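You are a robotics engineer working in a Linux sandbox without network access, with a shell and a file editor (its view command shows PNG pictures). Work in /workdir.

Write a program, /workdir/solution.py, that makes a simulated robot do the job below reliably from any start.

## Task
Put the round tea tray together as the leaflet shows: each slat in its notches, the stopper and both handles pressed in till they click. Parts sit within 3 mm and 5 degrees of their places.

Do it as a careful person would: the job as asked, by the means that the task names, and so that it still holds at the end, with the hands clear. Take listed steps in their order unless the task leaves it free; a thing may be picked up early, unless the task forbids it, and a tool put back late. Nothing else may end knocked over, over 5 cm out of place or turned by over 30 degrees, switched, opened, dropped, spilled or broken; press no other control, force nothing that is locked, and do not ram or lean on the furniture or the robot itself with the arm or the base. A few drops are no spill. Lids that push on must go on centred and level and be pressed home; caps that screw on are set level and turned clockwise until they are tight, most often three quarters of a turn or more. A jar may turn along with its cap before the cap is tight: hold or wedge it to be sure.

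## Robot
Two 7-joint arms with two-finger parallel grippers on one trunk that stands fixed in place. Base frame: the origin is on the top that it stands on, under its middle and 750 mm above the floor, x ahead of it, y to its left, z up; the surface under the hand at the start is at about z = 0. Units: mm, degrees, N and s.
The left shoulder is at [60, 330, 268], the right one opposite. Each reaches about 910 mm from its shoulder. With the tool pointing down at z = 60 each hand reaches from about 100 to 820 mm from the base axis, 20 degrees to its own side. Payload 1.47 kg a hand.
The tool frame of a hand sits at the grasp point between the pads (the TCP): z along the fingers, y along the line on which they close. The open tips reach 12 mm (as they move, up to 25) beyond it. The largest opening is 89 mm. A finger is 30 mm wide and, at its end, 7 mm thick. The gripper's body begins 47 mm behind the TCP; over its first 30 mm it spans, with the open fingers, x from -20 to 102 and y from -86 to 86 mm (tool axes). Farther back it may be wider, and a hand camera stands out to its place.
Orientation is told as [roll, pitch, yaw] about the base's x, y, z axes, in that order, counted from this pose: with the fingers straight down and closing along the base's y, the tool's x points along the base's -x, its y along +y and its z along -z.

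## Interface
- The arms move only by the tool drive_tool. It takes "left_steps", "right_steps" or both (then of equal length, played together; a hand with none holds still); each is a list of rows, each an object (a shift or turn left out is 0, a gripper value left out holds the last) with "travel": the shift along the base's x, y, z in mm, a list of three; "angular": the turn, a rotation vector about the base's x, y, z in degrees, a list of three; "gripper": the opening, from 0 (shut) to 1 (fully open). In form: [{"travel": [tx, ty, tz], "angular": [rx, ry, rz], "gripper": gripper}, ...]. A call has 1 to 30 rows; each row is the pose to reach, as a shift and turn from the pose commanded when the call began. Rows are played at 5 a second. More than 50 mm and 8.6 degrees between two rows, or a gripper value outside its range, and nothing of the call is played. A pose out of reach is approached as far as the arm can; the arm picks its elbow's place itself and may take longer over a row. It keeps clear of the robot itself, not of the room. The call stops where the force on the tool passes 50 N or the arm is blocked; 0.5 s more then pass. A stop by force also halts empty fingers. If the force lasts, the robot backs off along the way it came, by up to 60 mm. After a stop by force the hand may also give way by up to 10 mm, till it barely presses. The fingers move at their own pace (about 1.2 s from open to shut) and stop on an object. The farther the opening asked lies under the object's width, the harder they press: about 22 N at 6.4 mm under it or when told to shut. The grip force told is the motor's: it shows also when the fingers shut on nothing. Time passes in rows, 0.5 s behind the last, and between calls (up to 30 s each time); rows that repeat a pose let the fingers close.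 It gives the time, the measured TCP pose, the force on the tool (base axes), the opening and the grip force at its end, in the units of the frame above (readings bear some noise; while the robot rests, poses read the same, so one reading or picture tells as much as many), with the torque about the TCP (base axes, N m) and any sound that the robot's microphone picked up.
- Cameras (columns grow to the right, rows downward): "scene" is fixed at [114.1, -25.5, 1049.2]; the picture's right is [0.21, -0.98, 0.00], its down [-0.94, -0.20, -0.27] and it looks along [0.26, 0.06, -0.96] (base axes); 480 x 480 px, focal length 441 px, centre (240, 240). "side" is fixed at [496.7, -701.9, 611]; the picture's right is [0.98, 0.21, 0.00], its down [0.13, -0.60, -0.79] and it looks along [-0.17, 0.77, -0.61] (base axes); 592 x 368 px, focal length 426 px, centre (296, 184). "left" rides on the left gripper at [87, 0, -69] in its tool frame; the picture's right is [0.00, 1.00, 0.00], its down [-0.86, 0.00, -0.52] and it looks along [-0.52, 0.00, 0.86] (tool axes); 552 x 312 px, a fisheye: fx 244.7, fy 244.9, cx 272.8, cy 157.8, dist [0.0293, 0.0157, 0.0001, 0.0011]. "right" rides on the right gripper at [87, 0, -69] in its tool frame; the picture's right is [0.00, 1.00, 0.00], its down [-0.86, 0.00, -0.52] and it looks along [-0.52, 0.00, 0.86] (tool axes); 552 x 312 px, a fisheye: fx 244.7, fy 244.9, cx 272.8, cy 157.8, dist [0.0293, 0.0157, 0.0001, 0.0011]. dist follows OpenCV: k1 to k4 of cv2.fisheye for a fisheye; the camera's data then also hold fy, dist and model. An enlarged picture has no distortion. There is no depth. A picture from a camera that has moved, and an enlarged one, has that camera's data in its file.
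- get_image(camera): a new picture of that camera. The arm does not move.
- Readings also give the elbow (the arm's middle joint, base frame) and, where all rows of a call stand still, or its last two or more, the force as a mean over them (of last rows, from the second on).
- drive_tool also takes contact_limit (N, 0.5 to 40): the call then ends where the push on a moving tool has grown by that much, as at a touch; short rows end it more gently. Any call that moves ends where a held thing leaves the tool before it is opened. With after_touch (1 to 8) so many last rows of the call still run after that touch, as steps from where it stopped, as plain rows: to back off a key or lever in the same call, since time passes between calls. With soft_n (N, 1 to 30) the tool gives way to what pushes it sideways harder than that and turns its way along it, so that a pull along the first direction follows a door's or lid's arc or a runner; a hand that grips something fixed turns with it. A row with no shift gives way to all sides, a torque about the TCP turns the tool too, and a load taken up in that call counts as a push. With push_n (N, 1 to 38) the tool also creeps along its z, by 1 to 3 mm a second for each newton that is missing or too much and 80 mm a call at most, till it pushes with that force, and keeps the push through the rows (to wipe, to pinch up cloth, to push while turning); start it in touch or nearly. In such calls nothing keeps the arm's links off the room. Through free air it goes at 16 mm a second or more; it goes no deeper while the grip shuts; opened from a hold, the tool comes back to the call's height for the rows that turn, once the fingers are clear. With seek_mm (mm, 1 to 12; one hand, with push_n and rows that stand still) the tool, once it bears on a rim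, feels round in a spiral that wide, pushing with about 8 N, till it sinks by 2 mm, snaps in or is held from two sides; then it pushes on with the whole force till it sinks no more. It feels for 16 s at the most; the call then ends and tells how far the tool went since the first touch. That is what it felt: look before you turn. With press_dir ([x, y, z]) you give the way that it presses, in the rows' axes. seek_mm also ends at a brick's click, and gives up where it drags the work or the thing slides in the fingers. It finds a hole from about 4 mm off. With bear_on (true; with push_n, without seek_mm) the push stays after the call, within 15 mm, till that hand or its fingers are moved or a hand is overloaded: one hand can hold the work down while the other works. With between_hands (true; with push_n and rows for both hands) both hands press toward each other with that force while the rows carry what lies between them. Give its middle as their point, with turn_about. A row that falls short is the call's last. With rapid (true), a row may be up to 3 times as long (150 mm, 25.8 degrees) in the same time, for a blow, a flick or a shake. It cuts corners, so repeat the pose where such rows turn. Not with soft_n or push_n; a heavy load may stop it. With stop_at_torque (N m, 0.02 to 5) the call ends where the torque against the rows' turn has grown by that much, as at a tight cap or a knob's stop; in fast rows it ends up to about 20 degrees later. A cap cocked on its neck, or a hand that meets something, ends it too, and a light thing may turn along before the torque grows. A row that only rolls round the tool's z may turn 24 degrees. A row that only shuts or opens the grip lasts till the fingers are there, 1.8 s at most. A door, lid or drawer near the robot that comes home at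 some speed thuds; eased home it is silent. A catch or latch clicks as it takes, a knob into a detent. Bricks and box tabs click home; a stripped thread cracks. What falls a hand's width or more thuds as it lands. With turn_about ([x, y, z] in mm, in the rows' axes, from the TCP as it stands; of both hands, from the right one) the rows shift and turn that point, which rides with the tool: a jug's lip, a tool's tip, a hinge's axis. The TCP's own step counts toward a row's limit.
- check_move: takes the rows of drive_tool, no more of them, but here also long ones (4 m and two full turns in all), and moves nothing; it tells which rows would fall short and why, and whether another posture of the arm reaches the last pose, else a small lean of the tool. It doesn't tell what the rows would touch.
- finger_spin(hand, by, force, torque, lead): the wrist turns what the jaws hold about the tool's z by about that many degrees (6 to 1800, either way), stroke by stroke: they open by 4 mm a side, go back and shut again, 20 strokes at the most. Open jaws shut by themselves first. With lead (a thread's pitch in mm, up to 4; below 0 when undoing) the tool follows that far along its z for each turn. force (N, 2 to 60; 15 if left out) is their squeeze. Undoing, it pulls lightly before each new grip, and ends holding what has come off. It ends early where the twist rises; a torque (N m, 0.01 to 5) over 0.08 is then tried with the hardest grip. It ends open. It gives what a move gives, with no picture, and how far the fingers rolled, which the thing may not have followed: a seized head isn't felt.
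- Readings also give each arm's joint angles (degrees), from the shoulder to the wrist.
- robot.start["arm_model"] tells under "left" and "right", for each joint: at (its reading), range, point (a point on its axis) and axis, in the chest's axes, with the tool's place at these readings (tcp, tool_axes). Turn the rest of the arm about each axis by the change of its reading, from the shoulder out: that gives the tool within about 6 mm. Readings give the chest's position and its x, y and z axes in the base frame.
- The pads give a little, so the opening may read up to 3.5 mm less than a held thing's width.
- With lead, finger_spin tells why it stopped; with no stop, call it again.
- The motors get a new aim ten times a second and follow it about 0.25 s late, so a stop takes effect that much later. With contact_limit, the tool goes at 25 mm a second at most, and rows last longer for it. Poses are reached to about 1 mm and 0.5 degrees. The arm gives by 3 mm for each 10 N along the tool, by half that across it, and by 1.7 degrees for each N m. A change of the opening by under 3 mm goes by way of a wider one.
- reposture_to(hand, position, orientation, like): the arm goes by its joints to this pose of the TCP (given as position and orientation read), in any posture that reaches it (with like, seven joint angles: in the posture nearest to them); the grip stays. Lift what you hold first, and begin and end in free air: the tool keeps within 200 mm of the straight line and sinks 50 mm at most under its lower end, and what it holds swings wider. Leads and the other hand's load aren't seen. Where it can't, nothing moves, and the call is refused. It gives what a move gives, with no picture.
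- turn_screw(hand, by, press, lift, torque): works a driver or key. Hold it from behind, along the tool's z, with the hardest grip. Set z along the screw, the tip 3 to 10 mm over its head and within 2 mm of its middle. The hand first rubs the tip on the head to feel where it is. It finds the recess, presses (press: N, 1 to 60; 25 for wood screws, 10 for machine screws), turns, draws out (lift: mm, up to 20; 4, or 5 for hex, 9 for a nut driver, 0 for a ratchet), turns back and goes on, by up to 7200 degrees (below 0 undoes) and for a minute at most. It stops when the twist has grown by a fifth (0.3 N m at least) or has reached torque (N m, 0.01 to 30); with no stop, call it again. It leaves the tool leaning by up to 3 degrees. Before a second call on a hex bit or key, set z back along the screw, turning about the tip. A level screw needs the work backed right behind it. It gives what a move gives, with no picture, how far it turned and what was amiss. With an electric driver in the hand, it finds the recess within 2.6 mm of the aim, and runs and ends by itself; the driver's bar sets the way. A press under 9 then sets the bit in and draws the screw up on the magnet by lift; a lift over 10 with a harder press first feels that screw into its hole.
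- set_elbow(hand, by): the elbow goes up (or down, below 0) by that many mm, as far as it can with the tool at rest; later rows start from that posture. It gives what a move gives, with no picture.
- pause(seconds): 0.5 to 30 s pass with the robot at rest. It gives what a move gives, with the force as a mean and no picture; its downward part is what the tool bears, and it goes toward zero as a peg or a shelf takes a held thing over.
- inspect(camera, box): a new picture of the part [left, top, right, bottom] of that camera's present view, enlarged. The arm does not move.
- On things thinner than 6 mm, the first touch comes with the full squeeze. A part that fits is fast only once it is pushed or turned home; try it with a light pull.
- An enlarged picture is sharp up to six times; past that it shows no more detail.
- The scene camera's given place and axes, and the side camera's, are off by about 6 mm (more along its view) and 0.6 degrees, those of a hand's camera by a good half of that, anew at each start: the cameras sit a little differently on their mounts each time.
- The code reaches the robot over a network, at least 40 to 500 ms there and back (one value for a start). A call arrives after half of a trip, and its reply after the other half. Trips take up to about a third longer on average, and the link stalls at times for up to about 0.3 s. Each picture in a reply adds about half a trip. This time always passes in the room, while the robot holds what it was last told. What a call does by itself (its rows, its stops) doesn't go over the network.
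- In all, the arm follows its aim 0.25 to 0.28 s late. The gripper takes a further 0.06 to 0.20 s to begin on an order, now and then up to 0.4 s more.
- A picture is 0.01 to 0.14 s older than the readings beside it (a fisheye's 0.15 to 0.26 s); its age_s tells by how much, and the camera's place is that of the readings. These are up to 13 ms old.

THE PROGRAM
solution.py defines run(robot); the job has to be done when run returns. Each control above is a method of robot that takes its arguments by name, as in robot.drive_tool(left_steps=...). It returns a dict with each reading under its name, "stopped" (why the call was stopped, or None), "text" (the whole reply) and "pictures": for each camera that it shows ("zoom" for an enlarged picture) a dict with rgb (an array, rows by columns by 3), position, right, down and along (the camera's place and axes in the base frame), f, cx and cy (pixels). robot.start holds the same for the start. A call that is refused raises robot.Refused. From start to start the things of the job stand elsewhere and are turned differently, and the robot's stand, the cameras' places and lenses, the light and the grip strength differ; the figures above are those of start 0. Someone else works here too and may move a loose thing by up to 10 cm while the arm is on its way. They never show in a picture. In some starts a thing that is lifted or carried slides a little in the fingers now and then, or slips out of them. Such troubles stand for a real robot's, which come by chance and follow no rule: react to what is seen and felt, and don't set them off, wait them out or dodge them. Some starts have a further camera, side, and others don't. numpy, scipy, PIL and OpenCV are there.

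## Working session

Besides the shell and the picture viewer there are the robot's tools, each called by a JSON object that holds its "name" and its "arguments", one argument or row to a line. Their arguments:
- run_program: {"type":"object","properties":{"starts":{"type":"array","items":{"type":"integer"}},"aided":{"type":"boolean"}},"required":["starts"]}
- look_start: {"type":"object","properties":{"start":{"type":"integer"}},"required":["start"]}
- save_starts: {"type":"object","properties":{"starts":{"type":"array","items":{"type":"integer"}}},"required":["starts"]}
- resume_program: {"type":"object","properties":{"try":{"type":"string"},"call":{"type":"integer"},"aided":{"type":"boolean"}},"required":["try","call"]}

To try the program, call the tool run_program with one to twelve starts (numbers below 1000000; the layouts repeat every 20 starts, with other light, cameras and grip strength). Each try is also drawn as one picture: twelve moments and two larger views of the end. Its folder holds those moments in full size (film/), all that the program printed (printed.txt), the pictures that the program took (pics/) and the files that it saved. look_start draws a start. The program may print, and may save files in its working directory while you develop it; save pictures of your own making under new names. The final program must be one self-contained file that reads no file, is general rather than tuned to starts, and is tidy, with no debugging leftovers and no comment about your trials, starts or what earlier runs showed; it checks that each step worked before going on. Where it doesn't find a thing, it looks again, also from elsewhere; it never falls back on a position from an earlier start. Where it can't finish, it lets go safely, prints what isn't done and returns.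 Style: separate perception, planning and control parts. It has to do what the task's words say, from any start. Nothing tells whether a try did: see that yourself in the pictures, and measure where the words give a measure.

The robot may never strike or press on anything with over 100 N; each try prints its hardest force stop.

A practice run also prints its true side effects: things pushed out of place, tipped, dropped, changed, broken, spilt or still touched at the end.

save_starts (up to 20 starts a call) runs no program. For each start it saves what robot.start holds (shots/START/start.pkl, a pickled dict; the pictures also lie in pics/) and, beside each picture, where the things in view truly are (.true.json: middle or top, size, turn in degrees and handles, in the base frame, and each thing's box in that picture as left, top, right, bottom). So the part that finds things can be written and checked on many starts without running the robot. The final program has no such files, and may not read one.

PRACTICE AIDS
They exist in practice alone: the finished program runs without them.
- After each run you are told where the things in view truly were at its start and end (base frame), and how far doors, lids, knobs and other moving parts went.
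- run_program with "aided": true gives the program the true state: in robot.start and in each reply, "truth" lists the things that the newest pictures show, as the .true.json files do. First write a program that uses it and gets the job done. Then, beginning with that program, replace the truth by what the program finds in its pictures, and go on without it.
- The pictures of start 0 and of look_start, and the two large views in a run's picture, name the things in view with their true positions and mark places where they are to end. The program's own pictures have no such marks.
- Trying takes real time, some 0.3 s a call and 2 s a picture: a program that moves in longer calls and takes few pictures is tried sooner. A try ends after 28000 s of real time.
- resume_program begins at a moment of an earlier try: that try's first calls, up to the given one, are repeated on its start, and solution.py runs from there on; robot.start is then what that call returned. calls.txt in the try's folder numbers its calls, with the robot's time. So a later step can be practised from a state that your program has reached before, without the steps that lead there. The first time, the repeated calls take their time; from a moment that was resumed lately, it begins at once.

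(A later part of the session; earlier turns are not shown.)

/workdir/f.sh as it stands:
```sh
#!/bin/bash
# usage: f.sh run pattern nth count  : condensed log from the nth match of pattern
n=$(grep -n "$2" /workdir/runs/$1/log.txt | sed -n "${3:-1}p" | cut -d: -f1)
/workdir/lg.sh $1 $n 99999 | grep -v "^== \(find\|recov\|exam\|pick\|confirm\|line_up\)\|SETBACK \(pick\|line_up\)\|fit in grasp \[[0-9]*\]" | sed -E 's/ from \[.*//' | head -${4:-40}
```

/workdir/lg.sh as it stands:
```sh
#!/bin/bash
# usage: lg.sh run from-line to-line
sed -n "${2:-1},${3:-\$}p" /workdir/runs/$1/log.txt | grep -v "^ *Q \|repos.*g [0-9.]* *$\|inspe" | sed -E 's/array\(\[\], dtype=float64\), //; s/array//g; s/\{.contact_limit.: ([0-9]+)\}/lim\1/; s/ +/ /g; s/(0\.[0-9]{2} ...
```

```bash
cd /workdir && cat src/60_job.py | sed -n 331,660p
```

```text
            raise Setback("it is caught on something")

    def work_free(self, hand, start):
        """Levers a wedged part up about each end in turn and waggles it; tells whether it came free."""
        part, size = start @ hand.held.T, hand.held.shape.size
        for end in (1, -1, 1, -1):
            hand.feel(start, 2, 4)
            foot = apply(part, end * size[0] / 2 * X)
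            foot[2] = apply(part, hand.held.shape.corners)[:, 2].min()
            tipped = swung(start, foot, 9 * end * np.cross(Z, part[:3, 0]))
            for yaw in (0, 3.5, -3.5, 0):
                hand.line(swung(tipped, apply(part, end * size[0] / 3 * X), yaw * Z), 1.5)
            hand.feel(shifted(tipped, 8 * Z), 3, 8, rest=4)
            hand.check_hold()
            if not hand.burdened():
                return True
            hand.feel(tipped, 3, 4)
        return False

    def examine(self, hand, views):
        """Measures how a part sits in a hand. The other hand's camera looks too if the part seems to have slid,
        and at a handle, whose pins one camera cannot place well enough."""
        hand.check_hold()
        held, tool, firm = hand.held, hand.T, None
        expected = tool @ held.T
        fit = measure_held(held.shape, expected, tool, held.width, views)
        if len(views) == 1:
            firm = check_held(held.shape, expected, tool, views[0])
            if firm.support < max(0.45, fit.support - 0.1) or gap(firm.T, expected)[0] > 1.8:
                firm = None
            if firm is None or held.shape is HANDLE:
                views = self.views(self.partner(hand), surroundings(hand.part, 14), 210, 3, views, apart=35, alone=False)
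                fit = measure_held(held.shape, expected, tool, held.width, views)
        if fit.support > 0.4 and len(views) > 1:
            held.T = inv(tool) @ fit.T
        elif firm:
            held.T = inv(tool) @ blend(expected, firm.T, 0.6)
        else:
            raise Misheld("it was not made out in the fingers")

    def pass_over(self, giver, place):
        """Passes a part to the other hand, and returns that."""
        taker, held = self.partner(giver), giver.held
        passings = Planner(self.bench).passings(giver.arm, taker.arm, place, held.T, held.width)
        for giving, taking in itertools.islice(passings, 4):
            taker.open_to(taking.opening)
            if self.go(giver, giving.q) and self.go(taker, taking.q, alone=False):
                break
        else:
            raise Misheld("it cannot be fitted from this grip")
        around, grip = surroundings(giver.part), taking.grip
        views = [giver.look(around, [taker.boxes]), taker.look(around, [giver.boxes])]
        if held.shape.kind == "slat":
            upright, rolled = (measure_held(held.shape, giver.part.T @ spin(roll * X), giver.T, held.width, views)
                               for roll in (0, 90))
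            if rolled.support > upright.support + 0.1:
                held.roll_over()
        self.examine(giver, views)
        T = min((giver.part.T @ S @ grip.T for S in held.shape.symmetries), key=lambda T: gap(T, taking.T)[1])
        if gap(T, taking.T)[1] > 20 or not hands_clear(inv(giver.T) @ T, held.width, grip.width, 1.0):
            raise Setback("it sits otherwise in the fingers than planned")
        self.bench.mishaps.append(giving.T)
        if taker.line(backed(T, 50), 15) or taker.feel(backed(T, 14), 10, 4) or taker.feel(T, 2, 3):
            raise Setback("the taking hand met something")
        giver.check_hold()
        taker.close_on(held.shape, grip, T)
        giver.let_go(SPARE_OPENING)
        giver.line(backed(giver.aim, 50), 20)
        taker.check_hold()
        self.bench.mishaps.pop()
        return taker

    def line_up(self, hand, place):
        """Brings a part over its place and measures both there; returns the hand and its tool pose for fitting."""
        for _ in range(6):
            reach = Planner(self.bench).fitting(hand.arm, place, hand.held.T, hand.held.width)
            if reach is None:
                hand = self.pass_over(hand, place)
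                continue
            if not self.go(hand, reach.q):
                self.bench.mishaps.append(reach.T)
                continue
            view = hand.look()
            self.examine(hand, [view])
            tub = measure_tub(self.bench.tub, [view], self.bench.covers() + [hand.part.box()], turn=0.3)
            if tub.support < 0.4 or gap(tub.T, self.bench.tub)[0] > 2.5:
                self.find_tub(hand)
                continue
            self.bench.tub = blend(self.bench.tub, tub.T, 0.6)
            aims = Planner(self.bench).aims(place, hand.held.T, hand.held.width)
            T = min(aims, key=lambda T: gap(T, reach.T)[1], default=None)
            if T is not None and gap(T, reach.T)[1] < 25:
                return hand, T
        raise Misheld("it could not be lined up with its place")

    def lower(self, hand, place, T):
        """Lowers a held part toward tool pose T, with a light push where it rubs; tells whether it is in its seat."""
        def seated():
            hand.check_hold()
            return hand.T[2, 3] - T[2, 3] < SEATED or (place.clicks and self.link.latched)

        for _ in range(3):
            hand.feel(shifted(T, -4 * Z), 1.0, 6)
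            if seated():
                return True
            height = hand.T[2, 3]
            hand.line(shifted(hand.aim, -2.5 * Z), 1.0, rest=3)
            if hand.force[2] > 2.5 or height - hand.T[2, 3] < 1:
                break
        if place.clicks and not seated():
            hand.seek()
        return seated()

    def seat(self, hand, place, T):
        """Brings a held part into its seat. Where it catches, it is tried again to the side to which the edge pushes."""
        hand.line(shifted(T, (hand.T[2, 3] - T[2, 3]) * Z), 15)
        if hand.feel(shifted(T, (place.depth + 4) * Z), 6, 4):
            hand.check_hold()
            raise Setback("it met something above its place")
        aside = np.zeros(3)
        for guess in (X, -X) if place.clicks else (X, -X, Y, -Y, 0 * X):
            if self.lower(hand, place, shifted(T, aside)):
                return
            push = hand.force * (1, 1, 0)
            aside = aside + 1.2 * unit(push) if np.linalg.norm(push) > 1.3 else 1.8 * self.bench.tub[:3, :3] @ guess
            hand.line(shifted(hand.aim, (T[2, 3] + place.depth + 5 - hand.T[2, 3]) * Z), 4)
            hand.line(shifted(T, aside + (place.depth + 2.5) * Z))
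        raise Setback("it did not go in")

    def press(self, hand):
        """Presses straight down, harder each time, till a snap fit has clicked. If that pops open, it is eased first."""
        for force in PRESS_FORCES:
            if self.link.latched:
                return
            if self.link.latched is not None:
                hand.line(shifted(hand.aim, 3 * Z), 1.5)
                self.link.latched, force = None, PRESS_FORCES[0]
            hand.feel(shifted(hand.aim, -(5 + 0.6 * force) * Z), 1.0, force)

    def insert(self, hand, place, T):
        """Seats a part, presses it home if it is to click, lets go, and books it as fitted."""
        if place.clicks:
            self.link.latched = None
        self.seat(hand, place, T)
        if place.clicks:
            self.press(hand)
        elif hand.force[2] > 2.5:
            hand.line(shifted(hand.aim, (hand.T[2, 3] - hand.aim[2, 3]) * Z))
        hand.let_go(LEAST_SPARE if place.shape.kind == "slat" else SPARE_OPENING)
        hand.line(shifted(hand.aim, 35 * Z), 20)
        own = Fit(self.bench.goal(place), place.shape)
        if place.clicks and not self.link.latched:
            self.press_home(own)
            if not self.link.latched:
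                self.bench.loose.append(own)
                raise Setback("it did not click")
        self.bench.fitted[place] = inv(self.bench.tub) @ own.T

    def press_home(self, fit):
        """Presses with shut finger tips on a part that stands in its seat."""
        hand = self.touch(fit, Planner(self.bench))
        if hand:
            self.press(hand)
            hand.line(shifted(hand.aim, 50 * Z), 15)

    def judge(self, place, views, rough=None):
        """A long part's pose near its place, and whether it sits in its seat there."""
        goal = self.bench.tub @ place.T
        fit = measure_fitted(place.shape, goal, views, self.bench.covers(place, rough))
        offset = np.linalg.norm(apply(inv(goal), fit.T[:3, 3]) / SEAT_SIZE)
        return fit, fit.support > 0.4 and offset < 1 and place.shape.error(fit.T, goal)[1] < SEAT_ANGLE

    def fell_in(self, rough, views):
        """Books a long part as fitted if it has fallen straight into its seat; tells whether it has."""
        for place in self.missing():
            distance, angle = rough.shape.error(rough.T, self.bench.tub @ place.T)
            if place.shape is rough.shape and place.shape.long and distance < 8 and angle < 30:
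                fit, sits = self.judge(place, views, rough)
                if sits:
                    self.bench.loose.remove(rough)
                    self.bench.fitted[place] = inv(self.bench.tub) @ fit.T
                    return True
        return False

    def confirm(self, hand, place):
        """Looks at a part that was let go in its place, and books it as it is found: fitted, or loose again."""
        views = self.find_tub(hand, 2, [hand.look()])
        if not place.clicks and not self.verify(place, views, hand):
            raise Setback("it does not sit in its place")

    def verify(self, place, views, hand):
        """Books a part as the pictures, and more of them if in doubt, show it; tells whether it sits in its place."""
        fit, sits = self.judge(place, views)
        if not sits:
            fit, sits = self.judge(place, self.find_tub(hand, len(views) + 2, views))
        if sits:
            self.bench.fitted[place] = inv(self.bench.tub) @ fit.T
        else:
            self.bench.unbook(place, fit)
        return sits

    def put_down(self, hand):
        """Lays the held part on the table, if possible so that it can then be taken in a grip that serves."""
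        held, planner, place = hand.held, Planner(self.bench), self.place_for(hand.held.shape)
        restings = partial(planner.restings, hand.arm, held.shape, held.T, held.width)
        options = list(restings(level=True)) or list(restings(level=False))
        handy = (reach for reach in options[:10]
                 if planner.picking(self.bench.arms, Fit(reach.T @ held.T, held.shape), place, any_grip=False)[0])
        for reach in itertools.islice(itertools.chain(handy, options), 6):
            if self.go(hand, reach.q):
                hand.feel(shifted(reach.T, 25 * Z), 5, 3) or hand.feel(shifted(reach.T, -8 * Z), 1.5, 3)
                self.bench.loose.append(hand.part)
                hand.let_go(SPARE_OPENING)
                hand.line(shifted(hand.aim, 50 * Z), 20)
                return

    def withdraw(self):
        """Draws both hands back into free air."""
        for hand in sorted(self.hands, key=lambda hand: hand.held is not None):
            space = self.space(hand)
            if space.clearances(hand.q).min() < 0:
                if not hand.held:
                    hand.open_to(hand.opening + LEAST_SPARE)
                    hand.feel(backed(hand.aim, 60), 8, 8)
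                hand.feel(shifted(hand.aim, max(5 - space.hand_room(hand.aim), 1) * Z), 8, 8)

    def recover(self, setback):
        """Gets ready for a new attempt. A part that is held badly is laid down; so is one that will not go in,
        and the tray is then searched for another that lies in its way."""
        try:
            if isinstance(setback, Dropped):
                self.bench.forget(setback.shape)
            self.withdraw()
            hand = self.holder()
            if hand:
                hand.check_hold()
                held = hand.held
                held.setbacks += 1
                if isinstance(setback, Misheld) or held.setbacks > 2:
                    self.put_down(hand)
                if held.setbacks > 2 and not hand.held:
                    self.spot_on_tray(held.shape)
        except (Dropped, Misheld) as further:
            self.recover(further)
        except Setback:
            self.withdraw()

    def attempt(self, place):
        """One go at finding, picking up and fitting a part."""
        hand = self.holder()
        if hand is None:
            fit, views = self.find_part(place.shape, self.missing_shapes())
            if self.fell_in(fit, views):
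                return
            hand = self.fetch(fit, views)
        if hand.held.shape is not place.shape:
            raise Misheld(f"a {hand.held.shape.name} has to be laid aside first")
        hand, T = self.line_up(hand, place)
        self.insert(hand, place, T)
        self.confirm(hand, place)

    def fill(self, place):
        """Fits one part; tells whether that worked."""
        attempts = ATTEMPTS
        while attempts > 0 and place not in self.bench.fitted:
            try:
                self.attempt(place)
            except Setback as setback:
                print(f"{place.shape.name}: {setback}")
                attempts -= setback.weight
                self.recover(setback)
        return place in self.bench.fitted

    def review(self):
        """Looks over the tray. Slats that are out of their seats, and handles after a pop, are booked as loose."""
        hand = self.hands[0]
        views = self.find_tub(hand, 3)
        for place in list(self.bench.fitted):
            if place.shape.kind == "slat":
                self.verify(place, views, hand)
            elif place.shape is HANDLE and not self.link.latched:
                self.bench.unbook(place, Fit(self.bench.goal(place), HANDLE))

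    def true_up(self, limit):
        """Slides the slat that lies farthest off its place back there, if that is over limit mm; tells whether it did."""
        slat, way = self.bench.stray_slat()
        slat.T = shifted(slat.T, 2 * Z)
        return np.linalg.norm(way) > limit and self.slide(slat, Planner(self.bench), way)

    def assemble(self, places, limit):
        """Fills places in their order till a review finds the parts seated and the slats true; tells whether it did."""
        for rounds_left in range(4, -1, -1):
            if not all(self.fill(place) for place in self.missing() if place in places):
                return False
            self.review()
            if not set(self.missing()) & set(places) and not (rounds_left and self.true_up(limit)):
                return True
        return False

    def finish(self):
        """Lays down what is still held, and takes both hands away from the table."""
        self.recover(Misheld())
        for hand in self.hands:
            with suppress(Setback):
                self.step_aside(hand)


def run(robot):
    fitter = Fitter(robot)
    try:
        fitter.prepare()
        if fitter.assemble([place for place in fitter.places if place.shape is not HANDLE], limit=2.0):
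            fitter.assemble(fitter.places, limit=2.6)
    except (Setback, ValueError, cv2.error) as error:
        print(f"Stopped: {error}")
    finally:
        fitter.finish()
    missing = [shape.name for shape in fitter.missing_shapes()]
    if missing:
        print(f"Not fitted: {', '.join(missing)}")
    elif np.linalg.norm(fitter.bench.stray_slat()[1]) > 3:
        print("All parts are fitted, but a slat seems to lie over 3 mm off its place.")
    else:
        print("The tray is put together.")
```

```bash
cd /workdir && ./f.sh 034_start723 "cannot be fitted" 1 50; n=$(grep -n "cannot be fitted" runs/034_start723/log.txt | head -1 | cut -d: -f1); echo $n; ./lg.sh 034_start723 $((n-45)) $n
```

```text
 SETBACK pass_over Misheld it cannot be fitted from this grip
== put_down left
 #308 l (9, [0., -0., -39.]) lim3 -> [176.7, -120.0, 57.2] F [-0.9, -0.2, 0.1] o 13.3 
 #309 l (24, [0., 0., -33.]) lim3 -> [176.6, -120.5, 39.7] F [-0.7, -0.1, 0.8] o 12.9 row 15 : TOUCH 
 #310 l (2, 0.24) -> [176.6, -120.5, 39.6] F [0.7, 0.0, -0.5] o 21.7 
 #311 l (6, [-0.2, 0.2, 25.]) lim6 -> [176.1, -120.1, 64.7] F [0.0, -0.1, 0.2] o 21.7 
 #312 l (4, [0., 0., 50.]) -> [177.1, -119.9, 114.5] F [0.1, 0.5, -0.2] o 21.7 
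 m_part [315, 317] short pale slat [403.4 295.8 16.1] yaw 178.6 pitch -0.1 roll -0.4 s 0.77 l 413
== fetch short pale slat[403.4 295.8 16.1]
 #318 l (2, 0.24) -> [404.9, 292.6, 123.8] F [0.1, 0.2, 0.5] o 21.7 
 #320 check l (4, [0.1, 0.4, -49.6]) -> [403.7, 295.1, 88.7] F [0.0, -0.8, 0.3] o 21.7 {'every row is in reach': ''}
== grasp left T [403.4 295.6 39.4] yaw -1.4 pitch 0.1 roll -179.6 grip (13, 0.0, [0., 0., 23.2]) short pale slat[403.4 295.8 16.1]
 fit in grasp [315, 317, 321] short pale slat [403.3 296. 15.8] yaw 178.7 pitch -0.0 roll -0.1 s 0.80 l 408
 #322 l (5, [-0., 0.5, -35.9]) lim5 -> [403.3, 295.4, 53.2] F [-0.6, 0.0, 0.3] o 21.7 
 #323 l (11, [0., 0.1, -14.]) lim3 -> [403.3, 295.8, 38.9] F [0.5, 0.0, -0.1] o 21.7 
 #324 l (2, 0.0) -> [403.4, 295.8, 39.1] F [-0.7, -0.7, 0.0] o 13.0 
 #325 l (8, [0., 0., 9.]) lim8 -> [403.1, 296.0, 48.0] F [0.0, 0.3, 0.3] o 13.0 
 #326 l (7, [0., 0., 47.]) lim8 -> [403.3, 295.5, 95.1] F [0.0, -0.1, -0.2] o 13.0 
== pass_over left short pale slat[69. 0. 35.]
 SETBACK pass_over Misheld it cannot be fitted from this grip
== put_down left
 #328 l (9, [0., -0., -39.]) lim3 -> [327.0, 120.3, 55.3] F [-0.7, -0.6, 1.0] o 13.0 
 #329 l (24, [0., 0., -33.]) lim3 -> [327.4, 120.1, 30.8] F [1.0, -0.4, -0.8] o 13.0 row 19 : TOUCH 
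 #330 l (2, 0.24) -> [327.4, 120.1, 30.8] F [-0.5, -0.1, -0.6] o 21.7 
 #331 l (6, [0., 0., 25.]) lim6 -> [327.2, 120.4, 56.6] F [0.0, 0.2, -0.5] o 21.7 
 #332 l (4, [0., 0., 50.]) -> [327.2, 119.5, 106.6] F [0.2, 0.0, -0.9] o 21.7 
 m_part [335, 337] short pale slat [177.2 -119.3 12.2] yaw -44.1 pitch 6.3 roll -3.4 s 0.71 l 426
== fetch short pale slat[177.2 -119.3 12.2]
 #338 r (2, 0.24) -> [181.9, -120.5, 122.4] F [-0.2, 0.3, -0.2] o 22.6 
 #340 check r (4, [2.2, -6.7, -56.]) -> [173.9, -110.0, 91.1] F [-0.5, -0.3, 0.1] o 22.6 {'every row is in reach': ''}
== grasp right T [176.3 -116.6 35.3] yaw -44.1 pitch 6.3 roll 176.6 grip (13, 0.0, [0., 0., 23.2]) short pale slat[177.2 -119.3 12.2]
 fit in grasp [335, 337, 341] short pale slat [176.9 -119.6 11.7] yaw -44.4 pitch 5.7 roll -3.0 s 0.72 l 414
 #342 r (6, [1.4, -5.3, -42.7]) lim5 -> [175.1, -114.9, 48.8] F [0.0, 0.2, 0.2] o 22.6 
 #343 r (11, [0.5, -1.7, -13.9]) lim3 -> [176.3, -116.8, 34.6] F [-0.5, -0.4, 0.4] o 22.6 
 #344 r (2, 0.0) -> [176.3, -116.9, 34.5] F [-1.0, 0.2, -0.1] o 13.5 
 #345 r (8, [0., 0., 9.]) lim8 -> [175.9, -116.6, 44.0] F [0.3, -0.6, -0.4] o 13.5 
 #346 r (8, [0., 0., 55.3]) lim8 -> [175.3, -117.5, 99.1] F [-0.1, -0.7, 0.1] o 12.6 
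== pass_over right short pale slat[69. 0. 35.]
 SETBACK pass_over Misheld it cannot be fitted from this grip
== put_down right
 #350 r (9, [0., 0., -39.]) lim3 -> [427.2, -300.2, 54.8] F [0.8, -0.9, 0.4] o 12.6 
 #351 r (24, [0., 0., -33.]) lim3 -> [427.2, -299.8, 30.3] F [0.1, 0.7, 0.4] o 12.6 row 19 : TOUCH 
 #352 r (2, 0.24) -> [427.3, -299.8, 30.2] F [1.1, -0.4, 1.1] o 21.9 
 #353 r (6, [0., 0., 25.]) lim6 -> [426.7, -299.8, 54.8] F [0.2, -0.4, -0.4] o 21.9 
 #354 r (4, [0., 0., 50.]) -> [426.7, -299.9, 105.0] F [0.6, -0.3, 0.1] o 21.9 
 m_part [357, 359] short pale slat [327.4 120.2 7.4] yaw 179.8 pitch -0.1 roll 1.7 s 0.78 l 432
== fetch short pale slat[327.4 120.2 7.4]
 #360 l (2, 0.24) -> [326.1, 115.5, 116.2] F [0.1, -0.1, 0.3] o 21.7 
 #362 check l (4, [0.1, -1.7, -58.7]) -> [327.3, 122.6, 88.8] F [0.1, 0.2, 0.3] o 21.7 {'every row is in reach': ''}
== grasp left T [327.4 120.9 30.6] yaw -0.2 pitch 0.1 roll 178.3 grip (13, 0.0, [0., 0., 23.2]) short pale slat[327.4 120.2 7.4]
580
 m_part [283, 285] short pale slat [417.8 190.9 19.9] yaw 31.6 pitch 4.6 roll 5.0 s 0.90 l 427
== fetch short pale slat[417.8 190.9 19.9]
== pick short pale slat[417.8 190.9 19.9]
 #286 l (2, 0.24) -> [417.6, 186.1, 124.5] F [0.4, -0.3, -1.4] o 22.0 
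 #288 check l (4, [1.1, 5.6, -48.3]) -> [415.6, 183.0, 91.6] F [0.3, 0.3, 0.0] o 22.0 {'every row is in reach': ''}
== grasp left T [417.3 188.2 43.] yaw 31.6 pitch 4.6 roll -175.0 grip (13, 0.0, [0., 0., 23.2]) short pale slat[417.8 190.9 19.9]
 fit in grasp [289] short pale slat [417.9 191.3 20.3] yaw 31.9 pitch 4.5 roll 5.1 s 0.89 l 388 from [417.8 190.9 19.9] yaw 31.6 pitch 4.6 roll 5.0
 fit in grasp [283, 285, 289] short pale slat [417.7 191.1 19.6] yaw 31.8 pitch 4.2 roll 5.9 s 0.90 l 411 from [417.8 190.9 19.9] yaw 31.6 pitch 4.6 roll 5.0
 #290 l (5, [0.6, 4.2, -34.8]) lim5 -> [416.6, 187.3, 56.0] F [0.1, -0.3, -0.1] o 22.0 
 #291 l (11, [0.3, 1.6, -13.9]) lim3 -> [417.4, 188.0, 42.4] F [-0.4, 0.4, -0.1] o 22.0 
 #292 l (2, 0.0) -> [417.4, 188.0, 42.4] F [-1.1, 0.5, 0.2] o 13.3 
 #293 l (8, [0., 0., 9.]) lim8 -> [417.1, 188.0, 51.6] F [-0.5, -0.2, 0.1] o 13.3 
 #294 l (7, [0., 0., 46.5]) lim8 -> [416.6, 188.4, 98.6] F [-0.7, 0.4, 0.3] o 13.3 
== line_up left short pale slat[69. 0. 35.]
== examine left
 m_held [297] short pale slat [320.6 -4.7 72.9] yaw -90.3 pitch 7.7 roll -0.1 s 0.74 l 239
 check_held [] short pale slat [320.5 -1.6 70.8] yaw -90.4 pitch 0.0 roll 0.2 s 0.54 l 217
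 m_held [297, 299, 304] short pale slat [320.6 -0.5 68.2] yaw -89.5 pitch -0.5 roll 0.3 s 0.57 l 272
 held [0.1 -0.3 25.6] yaw -1.0 pitch 0.5 roll -179.9 13
 m_tub [297] [251.7 -0. 0.3] yaw -0.3 pitch 0.0 roll 0.0 s 0.84 l 222
== pass_over left short pale slat[69. 0. 35.]
 SETBACK pass_over Misheld it cannot be fitted from this grip
```

```bash
cd /workdir && cat dev/rv.py; cat dev/t5.py; ls runs/034_start723 | head -40; cat src/40_planning.py
```

```text
from env import *
def runview(run,n):
    raw,T,side,err,shields,tool,held=pickle.load(open(f'/workdir/runs/{run}/v/{n}.pkl','rb'))
    h=FakeHand(side); h.camera_error=err
    p=dict(raw); p['rgb']=cv2.imdecode(raw['rgb'],1)
    v=View(p,T,h,[Boxes(l,t) for l,t in shields]); v.rgb=p['rgb']; v.tool=tool; v.held=held; v.n=n; return v
def fits(run):
    out=[]; f=open(f'/workdir/runs/{run}/fits.pkl','rb')
    try:
        while True: out.append(pickle.load(f))
    except EOFError: return out
def dots(v,px,size=500,cols=None):
    im=np.ascontiguousarray(np.clip(255*(v.rgb[...,::-1]/np.percentile(v.rgb,99.5))**0.7,0,255).astype(np.uint8))
    for k,P in enumerate(px):
        for u in P: cv2.circle(im,tuple(int(round(x*8)) for x in u),9,[(0,0,255),(255,0,0),(0,255,0)][k],-1,cv2.LINE_AA,3)
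    s=size/max(im.shape[:2]); im=cv2.resize(im,None,fx=s,fy=s,interpolation=cv2.INTER_AREA); t=np.zeros((size,size,3),np.uint8); t[:im.shape[0],:im.shape[1]]=im[:size,:size]
    cv2.putText(t,str(v.n),(4,16),0,.5,(0,255,255),1); return t
def mont(ims,n=3,fn='/tmp/a.png'):
    ims=list(ims); ims+=[np.zeros_like(ims[0])]*(-len(ims)%n); cv2.imwrite(fn,np.vstack([np.hstack(ims[k:k+n]) for k in range(0,len(ims),n)]))
def state(run,n):
    d=pickle.load(open(f'/workdir/runs/{run}/state_{n}.pkl','rb')); i=int(run.split('start')[1])%20
    S=layout(i)[2]; arms=[Arm(s,S) for s in('right','left')]; b=Bench(arms,[np.array(S[s+'_joint angles']) for s in('right','left')])
    for k,v in d['bench'].items(): setattr(b,k,v)
    by={p.shape.name:p.shape for p in leaflet()}
    b.loose=[Fit(T,by[n],s) for n,T,s in d['loose']]; b.places=leaflet(); b.fitted=dict(zip(b.places,d['fitted'])); b.bound(); return b,arms
def full_state(run,n):
    b,arms=state(run,n); log=open(f'/workdir/runs/{run}/log.txt').read()
    ov=[runview(run,int(k)) for k in re.search(r'spot_parts \[([\d, ]+)\]',log).group(1).split(',')]
    b.clutter,b.greys=clutter_map(ov),grey_things(ov); return b,arms
def lastfit(run,name,view):
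    return [f for f in fits(run) if f[0]==name and view in f[1]][0]
def why(b,arms,f,place,rolls=(0,),limit=40,widths=None,only=(0,1)):
    P=Planner(b,f)
    for arm in [arms[k] for k in only]:
        ground=P.ground.plus([column(f.T[:2,3],60,max(f.cloud[:,2].min()-1.5,0))],2); k=0
        for T,grip,o in P._holds(arm,f):
            if o<grip.width+8.9 or (widths and grip.width not in widths) or round(gap(T,f.T@grip.T)[1]) not in rolls: continue
            k+=1
            if k>limit: break
            sp,cl=Space(arm,P.air,o),Space(arm,ground,o)
            hover=backed(T,max((64-apply(T,sp.skin)[:,2].min())/-T[2,2],45)); Q=arm.postures(hover)
            ok=sp.posture(hover,4,then=[T,*P.lifting(T,f)]) is not None
            print(round(arm.shoulder[1]),grip.width,round(grip.cost,1),grip.T[:3,3].round(),'z',T[:3,2].round(2),'x',T[:3,0].round(1),'room %.1f'%cl.hand_room(T),'hover %.0f'%sp.hand_room(hover),len(Q),len(Q) and sp.clearances(Q).min(1).max().round(),ok,
                  ok and ('fits' if grip.fits and P.fits_in(arm,place,grip) else 'pass' if any(P.passings(arm,arms[arm is arms[0]],place,inv(grip.T),grip.width)) else '-'))
from rv import *
import glob
def laststate(run): return sorted(int(re.search(r'state_(\d+)',f)[1]) for f in glob.glob(f'/workdir/runs/{run}/state_*'))[-1]
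def show_pick(run,f):
    b,arms=full_state(run,laststate(run)); b.loose=[f]; place=b.places[-1]; P=Planner(b,f); t=time.time()
    for anyg in(False,True):
        arm,r=P.picking(arms,f,place,anyg)
        print(run,describe(f),anyg,arm and (round(arm.shoulder[1]),r.grip.width,r.grip.cost,r.grip.T[:3,3].round(),r.T[:3,2].round(2),r.opening),round(time.time()-t,1))
        if arm: break
    else:
        for way,behind in P.nudges(f)[:6]: print('   ',way.round(),behind,[bool(next(P.touches(a,f,way,behind),None)) for a in arms])
for run,ns,T in(('032_start907',[616,618,620],pose((313.6,-6.2,64))),('032_start901',[694,696],pose((335,-103,26))),('032_start900',[823,825],pose((291,-142,27))),('032_start915',[694,697],pose((318,80,21)))):
    b,arms=full_state(run,laststate(run)); rough=Fit(T,HANDLE)
    f=measure_part(rough,[runview(run,n) for n in ns],b.covers(rough)+b.screens(rough),[HANDLE],b.solids()); print(f and describe(f))
    if f: show_pick(run,f)
calls.txt
film
film.png
fits.pkl
log.txt
pics
printed.txt
solution.py
state_118.pkl
state_142.pkl
state_169.pkl
state_193.pkl
state_225.pkl
state_257.pkl
state_281.pkl
state_62.pkl
state_94.pkl
v
# ======================================================================
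# Planning: kinematics, clearance, routes and the choice of grips
# ======================================================================

class Setback(Exception):
    """A step did not work out; the job looks again and tries anew."""
    weight = 1


class Lost(Setback):
    """A part was not found, though the table was surveyed from all sides."""
    weight = 5


class Blocked(Setback):
    """The arm did not get to a posture."""


class Misheld(Setback):
    """A part cannot be used as it sits in the fingers."""


class Dropped(Setback):
    """A part of some shape has left the fingers."""

    def __init__(self, shape):
        super().__init__("it slipped out of the fingers")
        self.shape = shape


class Terrain:
    """Height map of what the arms keep off, within a fence on either side."""

    CORNER = np.array([-250, -800])

    def __init__(self, fence, heights=None):
        self.fence = fence
        self.heights = np.zeros((1150, 1600), np.float32) if heights is None else heights

    def _cells(self, points):
        cells = np.rint(points[..., :2] - self.CORNER).astype(int)
        return np.clip(cells, 0, np.array(self.heights.shape) - 1)

    def plus(self, clouds, margin):
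        """This terrain with point clouds added, each grown sideways by margin."""
        heights = self.heights.copy()
        disc = cv2.getStructuringElement(cv2.MORPH_ELLIPSE, (2 * margin + 1,) * 2)
        for points in filter(len, clouds):
            cells = self._cells(points)
            low, high = np.maximum(cells.min(0) - margin, 0), cells.max(0) + margin + 1
            window = heights[low[0]:high[0], low[1]:high[1]]
            patch = np.zeros_like(window)
            np.maximum.at(patch, tuple((cells - low).T), points[:, 2])
            np.maximum(window, cv2.dilate(patch, disc), out=window)
        return Terrain(self.fence, heights)

    def at_least(self, height, beyond=-250):
        """This terrain, raised to a height everywhere or from some x on."""
        heights = self.heights.copy()
        rows = heights[int(beyond - self.CORNER[0]):]
        np.maximum(rows, height, out=rows)
        return Terrain(self.fence, heights)

    def filled(self, width):
        """This terrain without its hollows that are narrower than width."""
        return Terrain(self.fence, cv2.morphologyEx(self.heights, cv2.MORPH_CLOSE, np.ones((width, width), np.uint8)))

    def clearance(self, points):
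        cells = self._cells(points)
        above = points[..., 2] - self.heights[cells[..., 0], cells[..., 1]]
        return np.minimum(above, np.minimum(points[..., 1] - self.fence[0], self.fence[1] - points[..., 1]))


def column(centre, radius, height):
    """Points over the top of an upright cylinder."""
    return np.vstack([ring(r, height, int(3 * r) + 1, centre) for r in np.arange(radius, 0, -2.0)])


POST, POST_RADIUS = np.array([30, 0]), 60       # the robot's trunk
JOINT_LEVERS = np.array([1, 1, 0.8, 0.8, 0.5, 0.5, 0.2])


class Arm:
    """Kinematics and outer form of one arm; q holds any number of postures."""

    LIMITS = np.array([(-158, 158), (-105, 105), (-158, 158), (15, 177), (-158, 158), (18, 160), (-156, 156)])
    HAND_BALLS = ((0, 0, -210, 45), (0, 0, -150, 55), (0, 0, -90, 58), (88, 0, -82, 28), (0, 0, -20, 35))

    def __init__(self, side, start):
        model = start["arm_model"][side]
        chest = pose(start["chest position"], np.array(start["chest axes"]).T)
        self.at = np.array(model["at"])
        self.points = apply(chest, model["point"])
        self.axes = unit(np.array(model["axis"]) @ chest[:3, :3].T)
        x, _, z = model["tool_axes"]
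        self.tool_at = chest @ pose(model["tcp"], frame_from(x=x, z=z))
        self.shoulder = self.points[0]
        self.barred = np.empty((0, 7))      # postures that the arm did not get to
        self.twists = np.zeros((7, 4, 4))
        for twist, axis, point in zip(self.twists, self.axes, self.points):
            twist[:3, :3] = np.cross(np.eye(3), axis)
            twist[:3, 3] = -np.cross(axis, point)
        self._shape_links()

    def _shape_links(self):
        """Fills the links with balls. The upper arm bulges inward, and the forearm and the wrist outward."""
        shoulder, _, upper, elbow, wrist, _, flange = self.points
        _, lift, _, bend, along, nod, roll = self.axes * self.axes[0, 2]
        knee, back = wrist - 255 * along, unit(flange - self.tool_at[:3, 3])
        tubes = ((1, shoulder, upper, 56), (1, shoulder + 70 * lift, (shoulder + upper) / 2 + 30 * lift, 52),
                 (2, elbow + 15 * bend, elbow - 68 * bend, 52), (3, elbow - 68 * bend, knee - 72 * bend, 52),
                 (3, knee - 72 * bend, knee, 52), (4, knee, wrist, 50),
                 (4, wrist - 90 * along - 45 * nod, wrist - 68 * nod, 42), (5, wrist, flange, 48),
                 (5, flange + 45 * back, flange + 110 * back, 45))
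        balls = [(0, *(shoulder - z * Z), 66) for z in range(0, 260, 50)]
        for link, a, b, radius in tubes:
            balls += [(link, *p, radius) for p in np.linspace(a, b, int(np.linalg.norm(b - a) / 48) + 2)]
        balls += [(6, *apply(self.tool_at, ball[:3]), ball[3]) for ball in self.HAND_BALLS]
        balls = np.array(balls)
        self.ball_links, self.ball_centres, self.radii = balls[:, 0].astype(int), balls[:, 1:4], balls[:, 4]
        self.link_balls = (self.ball_links < 6) & (np.linalg.norm(self.ball_centres - shoulder, axis=1) > 100) \
            & (self.ball_links > 0)
        self.berths = self.radii + 32 * (self.ball_links == 0) + 12 * (self.ball_links == 1)
        base = self.ball_links == 0
        self.opposite = self.ball_centres[base] * (1, -1, 1), self.berths[base], np.zeros(base.sum(), bool)

    def _motions(self, q):
        turn = np.radians(np.atleast_2d(q) - self.at)[..., None, None]
        motions = np.eye(4) + np.sin(turn) * self.twists + (1 - np.cos(turn)) * (self.twists @ self.twists)
        for joint in range(1, 7):
            motions[:, joint] = motions[:, joint - 1] @ motions[:, joint]
        return motions

    def tool(self, q):
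        return self._motions(q)[:, 6] @ self.tool_at

    def balls(self, q):
        motions = self._motions(q)[:, self.ball_links]
        return np.einsum("nbij,bj->nbi", motions[..., :3, :3], self.ball_centres) + motions[..., :3, 3]

    def obstacle(self, q, load=None):
        """The arm in posture q as balls: their centres, their radii and which are on the hand or its load."""
        carried = np.empty((0, 3)) if load is None else apply(self.tool(q)[0], load[::len(load) // 12 + 1])
        return (np.vstack([self.balls(q)[0], carried]), np.r_[self.berths, np.full(len(carried), 20)],
                np.r_[self.ball_links == 6, np.ones(len(carried), bool)])

    def room(self, q, obstacle):
        """The least distance of the links that move from another arm."""
        moving = self.link_balls | (self.ball_links == 6)
        centres, radii, _ = obstacle
        return (np.linalg.norm(self.balls(q)[0, moving, None] - centres, axis=2) - self.radii[moving, None] - radii).min()

    def solve(self, T, q, rounds, hold_elbow=False):
        """Postures that reach T by the least joint motion from q, and which of them are usable."""
        q = np.array(q, float, ndmin=2)
        for _ in range(rounds):
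            motions = self._motions(q)
            tool = motions[:, 6] @ self.tool_at
            turn = Rotation.from_matrix(T[:3, :3] @ tool[:, :3, :3].transpose(0, 2, 1)).as_rotvec()
            miss = np.hstack([(T[:3, 3] - tool[:, :3, 3]) / 200, turn])
            if np.abs(miss).max() < 5e-4:
                break
            axes = np.einsum("njab,jb->nja", motions[..., :3, :3], self.axes)
            points = np.einsum("njab,jb->nja", motions[..., :3, :3], self.points) + motions[..., :3, 3]
            J = np.concatenate([np.cross(axes, tool[:, None, :3, 3] - points) / 200, axes], axis=2)
            J[:, 2] *= not hold_elbow
            step = (J @ np.linalg.solve(J.transpose(0, 2, 1) @ J + 1e-3 * np.eye(6), miss[..., None]))[..., 0]
            q += np.degrees(step / np.maximum(np.abs(step).max(1, keepdims=True) / 0.5, 1))
        q = (q + 180) % 360 - 180
        return q, (np.abs(miss).max(1) < 3e-3) & ((q > self.LIMITS[:, 0]) & (q < self.LIMITS[:, 1])).all(1)

    def follow(self, q, T):
        """The postures on the straight way from q to T, or None."""
        start, path = self.tool(q)[0], [q]
        distance, angle = gap(start, T)
        count = int(max(distance / 12, angle / 5)) + 1
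        for share in np.arange(1, count + 1) / count:
            reached, usable = self.solve(blend(start, T, share), path[-1], 8)
            if not usable[0] or np.abs(reached[0] - path[-1]).max() > 20:
                return None
            path.append(reached[0])

    def raised(self, q, height):
        """Posture q with the tool lifted straight to that height, or None if it is there already."""
        T = self.tool(q)[0]
        goal = shifted(T, (height - T[2, 3]) * Z)
        q = self.solve(goal, q, 15)[0][0]
        return q if T[2, 3] < height - 10 and gap(self.tool(q)[0], goal)[0] < 3 else None

    def postures(self, T):
        """Usable postures for a tool pose, the easiest first."""
        facing = heading(apply(T, (0, 0, -280)) - self.shoulder) * np.sign(self.axes[0, 2])
        seeds = np.array([(facing - 0.6 * swing, -10, swing, 115, twist, 75, 0)
                          for swing in (0, 25, -25, 50, -50) for twist in (0, 75, -75)])
        tools = self.tool(seeds)
        roll = np.degrees(np.arctan2(tools[:, :3, 1] @ T[:3, 0], tools[:, :3, 0] @ T[:3, 0]))
        seeds[:, 6] = roll * np.sign(self.axes[6] @ self.tool_at[:3, 2])
        q, usable = self.solve(T, seeds, 20, hold_elbow=True)
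        q = q[usable & (np.abs(q[:, None] - self.barred).max(2) > 6).all(1)]
        q = q[np.unique(np.rint(q / 10), axis=0, return_index=True)[1]]
        return q[np.argsort(self.strain(q))]

    def strain(self, q):
        middle, span = self.LIMITS.mean(1), np.ptp(self.LIMITS, axis=1) / 2
        return (q[..., 2] / 50) ** 2 + (q[..., 4] / 120) ** 2 + 2 * (((q - middle) / span) ** 8).sum(-1)


class Space:
    """Where one arm may go: over the terrain, clear of itself and of the other arm, with what it holds."""

    AROUND = np.vstack([ring(1, 0, 10), ring(0.7, -0.7, 6), -Z])

    def __init__(self, arm, terrain, opening, load=None, other=None, hands_meet=False):
        self.arm, self.terrain, self.other, self.hands_meet = arm, terrain, other, hands_meet
        self.skin = gripper_skin(round(opening))
        if load is not None:
            self.skin = np.vstack([self.skin, load])

    def clearances(self, q, wrist_berth=18):
        """For each posture, the room left at many places on the arm: first over the terrain, then off the robot.
        Only in straight moves does the robot let its wrist come close to its shoulder."""
        arm = self.arm
        tools, balls = arm.tool(q), arm.balls(q)
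        links = balls[:, arm.link_balls, None] + arm.radii[arm.link_balls, None, None] * self.AROUND
        hand = self.skin @ tools[:, :3, :3].transpose(0, 2, 1) + tools[:, None, :3, 3]
        rooms = [self.terrain.clearance(hand), self.terrain.clearance(links.reshape(len(tools), -1, 3)) - 3]
        outer, inner, berths = arm.ball_links >= 4, arm.ball_links <= 1, arm.radii + wrist_berth * (arm.ball_links == 4)
        rooms.append(self._between(balls[:, outer], berths[outer], balls[:, inner], berths[inner]).min(2))
        rooms.append(np.linalg.norm(balls[..., :2] - POST, axis=2) - arm.radii - POST_RADIUS + 15)
        centres, radii, on_hand = self.other or arm.opposite
        room = self._between(balls, arm.radii, centres[None], radii) - 10
        if self.hands_meet:
            room[:, np.outer(arm.ball_links == 6, on_hand)] = np.inf
        else:
            rooms.append(self._between(hand[:, ::-1][:, :200:4], np.zeros(50), centres[None], radii).min(2))
        return np.hstack(rooms + [room.min(2)])

    @staticmethod
    def _between(a, a_radii, b, b_radii):
        return np.linalg.norm(a[:, :, None] - b[:, None], axis=3) - a_radii[:, None] - b_radii

    def hand_room(self, T):
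        return self.terrain.clearance(apply(T, self.skin)).min()

    def posture(self, T, margin, near=None, then=()):
        """A clear posture at T from which the tool can go straight on through further poses, or None."""
        if self.hand_room(T) < margin:
            return None
        options = self.arm.postures(T)
        if near is not None and len(options):
            options = options[np.argsort(self.arm.strain(options) + np.abs(options - near).max(1) / 100)]
        for q in options:
            if self.clearances(q).min() >= margin and self.runs(q, then):
                return q
        return None

    def runs(self, q, poses):
        """Whether the arm's links stay clear while the tool goes straight through the poses."""
        for T in poses:
            path = self.arm.follow(q, T)
            if path is None or self.clearances(path, 0)[:, len(self.skin):].min() < 0:
                return False
            q = path[-1]
        return True

    def route(self, start, goal, margin=20.0):
        """Postures that lead from start to goal by straight joint moves, or None."""
        needed = np.minimum(self.clearances(np.array([start, goal])).min(0) - 3, margin)

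        def clear(a, b):
            steps = np.linspace(a, b, int(np.abs(b - a).max() / 2.5) + 2)
            return all((self.clearances(steps[k::4]) >= needed).all() for k in range(min(4, len(steps))))

        for vias in itertools.chain(self._detours(start, goal), self._searched(start, goal, clear)):
            stops = [start, *vias, goal]
            if all(clear(a, b) for a, b in zip(stops, stops[1:])):
                return [q for a, b in zip(stops, stops[1:]) for q in self._hops(a, b)]
        return None

    def _detours(self, start, goal):
        """Yields the stops of some plain ways, on which the tool is raised."""
        yield []
        for height in (110, 170, 240, 320):
            over = [self.arm.raised(q, height) for q in (start, (start + goal) / 2, goal)]
            for vias in ([over[1]], [over[0]], [over[2]], [over[0], over[2]]):
                if all(q is not None for q in vias):
                    yield vias
        chance = np.random.default_rng(0)
        for spread in np.linspace(10, 50, 80):
            via = np.clip((start + goal) / 2 + spread * chance.normal(size=7), *self.arm.LIMITS.T)
            yield [via]
            yield [q for q in (self.arm.raised(start, 200), via, self.arm.raised(goal, 200)) if q is not None]

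    def _searched(self, start, goal, clear):
        """Yields the stops of a way found by growing trees of clear moves from both ends till they meet."""
        def grown(paths, aim):
            path = min(paths, key=lambda path: np.linalg.norm((path[-1] - aim) * JOINT_LEVERS))
            steps = np.linspace(path[-1], aim, int(np.abs(aim - path[-1]).max() / 12) + 2)
            for a, b in zip(steps, steps[1:]):
                if not clear(a, b):
                    break
                path = path + [b]
                paths.append(path)
            return path

        chance, trees = np.random.default_rng(0), ([[start]], [[goal]])
        for turn in range(1600):
            own, other = trees[turn % 2], trees[1 - turn % 2]
            middle = own[chance.integers(len(own))][-1] if turn % 4 < 2 else start + chance.random(7) * (goal - start)
            ends = [grown(own, np.clip(middle + 20 * chance.normal(size=7), *self.arm.LIMITS.T))]
            ends.insert(1 - turn % 2, grown(other, ends[0][-1]))
            if np.allclose(ends[0][-1], ends[1][-1]):
                rest, stops = ends[0][1:] + ends[1][::-1], [start]
                while rest:
                    farthest = next((k for k in range(len(rest) - 1, 0, -1) if clear(stops[-1], rest[k])), 0)
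                    stops, rest = stops + [rest[farthest]], rest[farthest + 1:]
                yield stops[1:-1]

    def _hops(self, a, b):
        """A joint move, split so that the robot has no cause to seek a way of its own, which would not heed the room:
        the tool keeps near the straight line, and a hop ends wherever the arm passes close by the robot itself."""
        steps, over_terrain = np.linspace(a, b, 13), len(self.skin) + self.arm.link_balls.sum() * len(self.AROUND)
        places, room = self.arm.tool(steps)[:, :3, 3], self.clearances(steps)[:, over_terrain:]
        stray = np.linalg.norm(places - np.linspace(places[0], places[-1], 13), axis=1).max()
        passing = room[:, room.min(0) < np.minimum(room[[0, -1]].min(0) - 3, 50)]
        if stray > 140 or places[:, 2].min() < places[[0, -1], 2].min() - 30:
            via = steps[6]
        elif passing.size and np.abs(b - a).max() > 15:
            via = steps[passing.min(1).argmin().clip(2, 10)]
        else:
            return [b]
        return self._hops(a, via) + self._hops(via, b)
```

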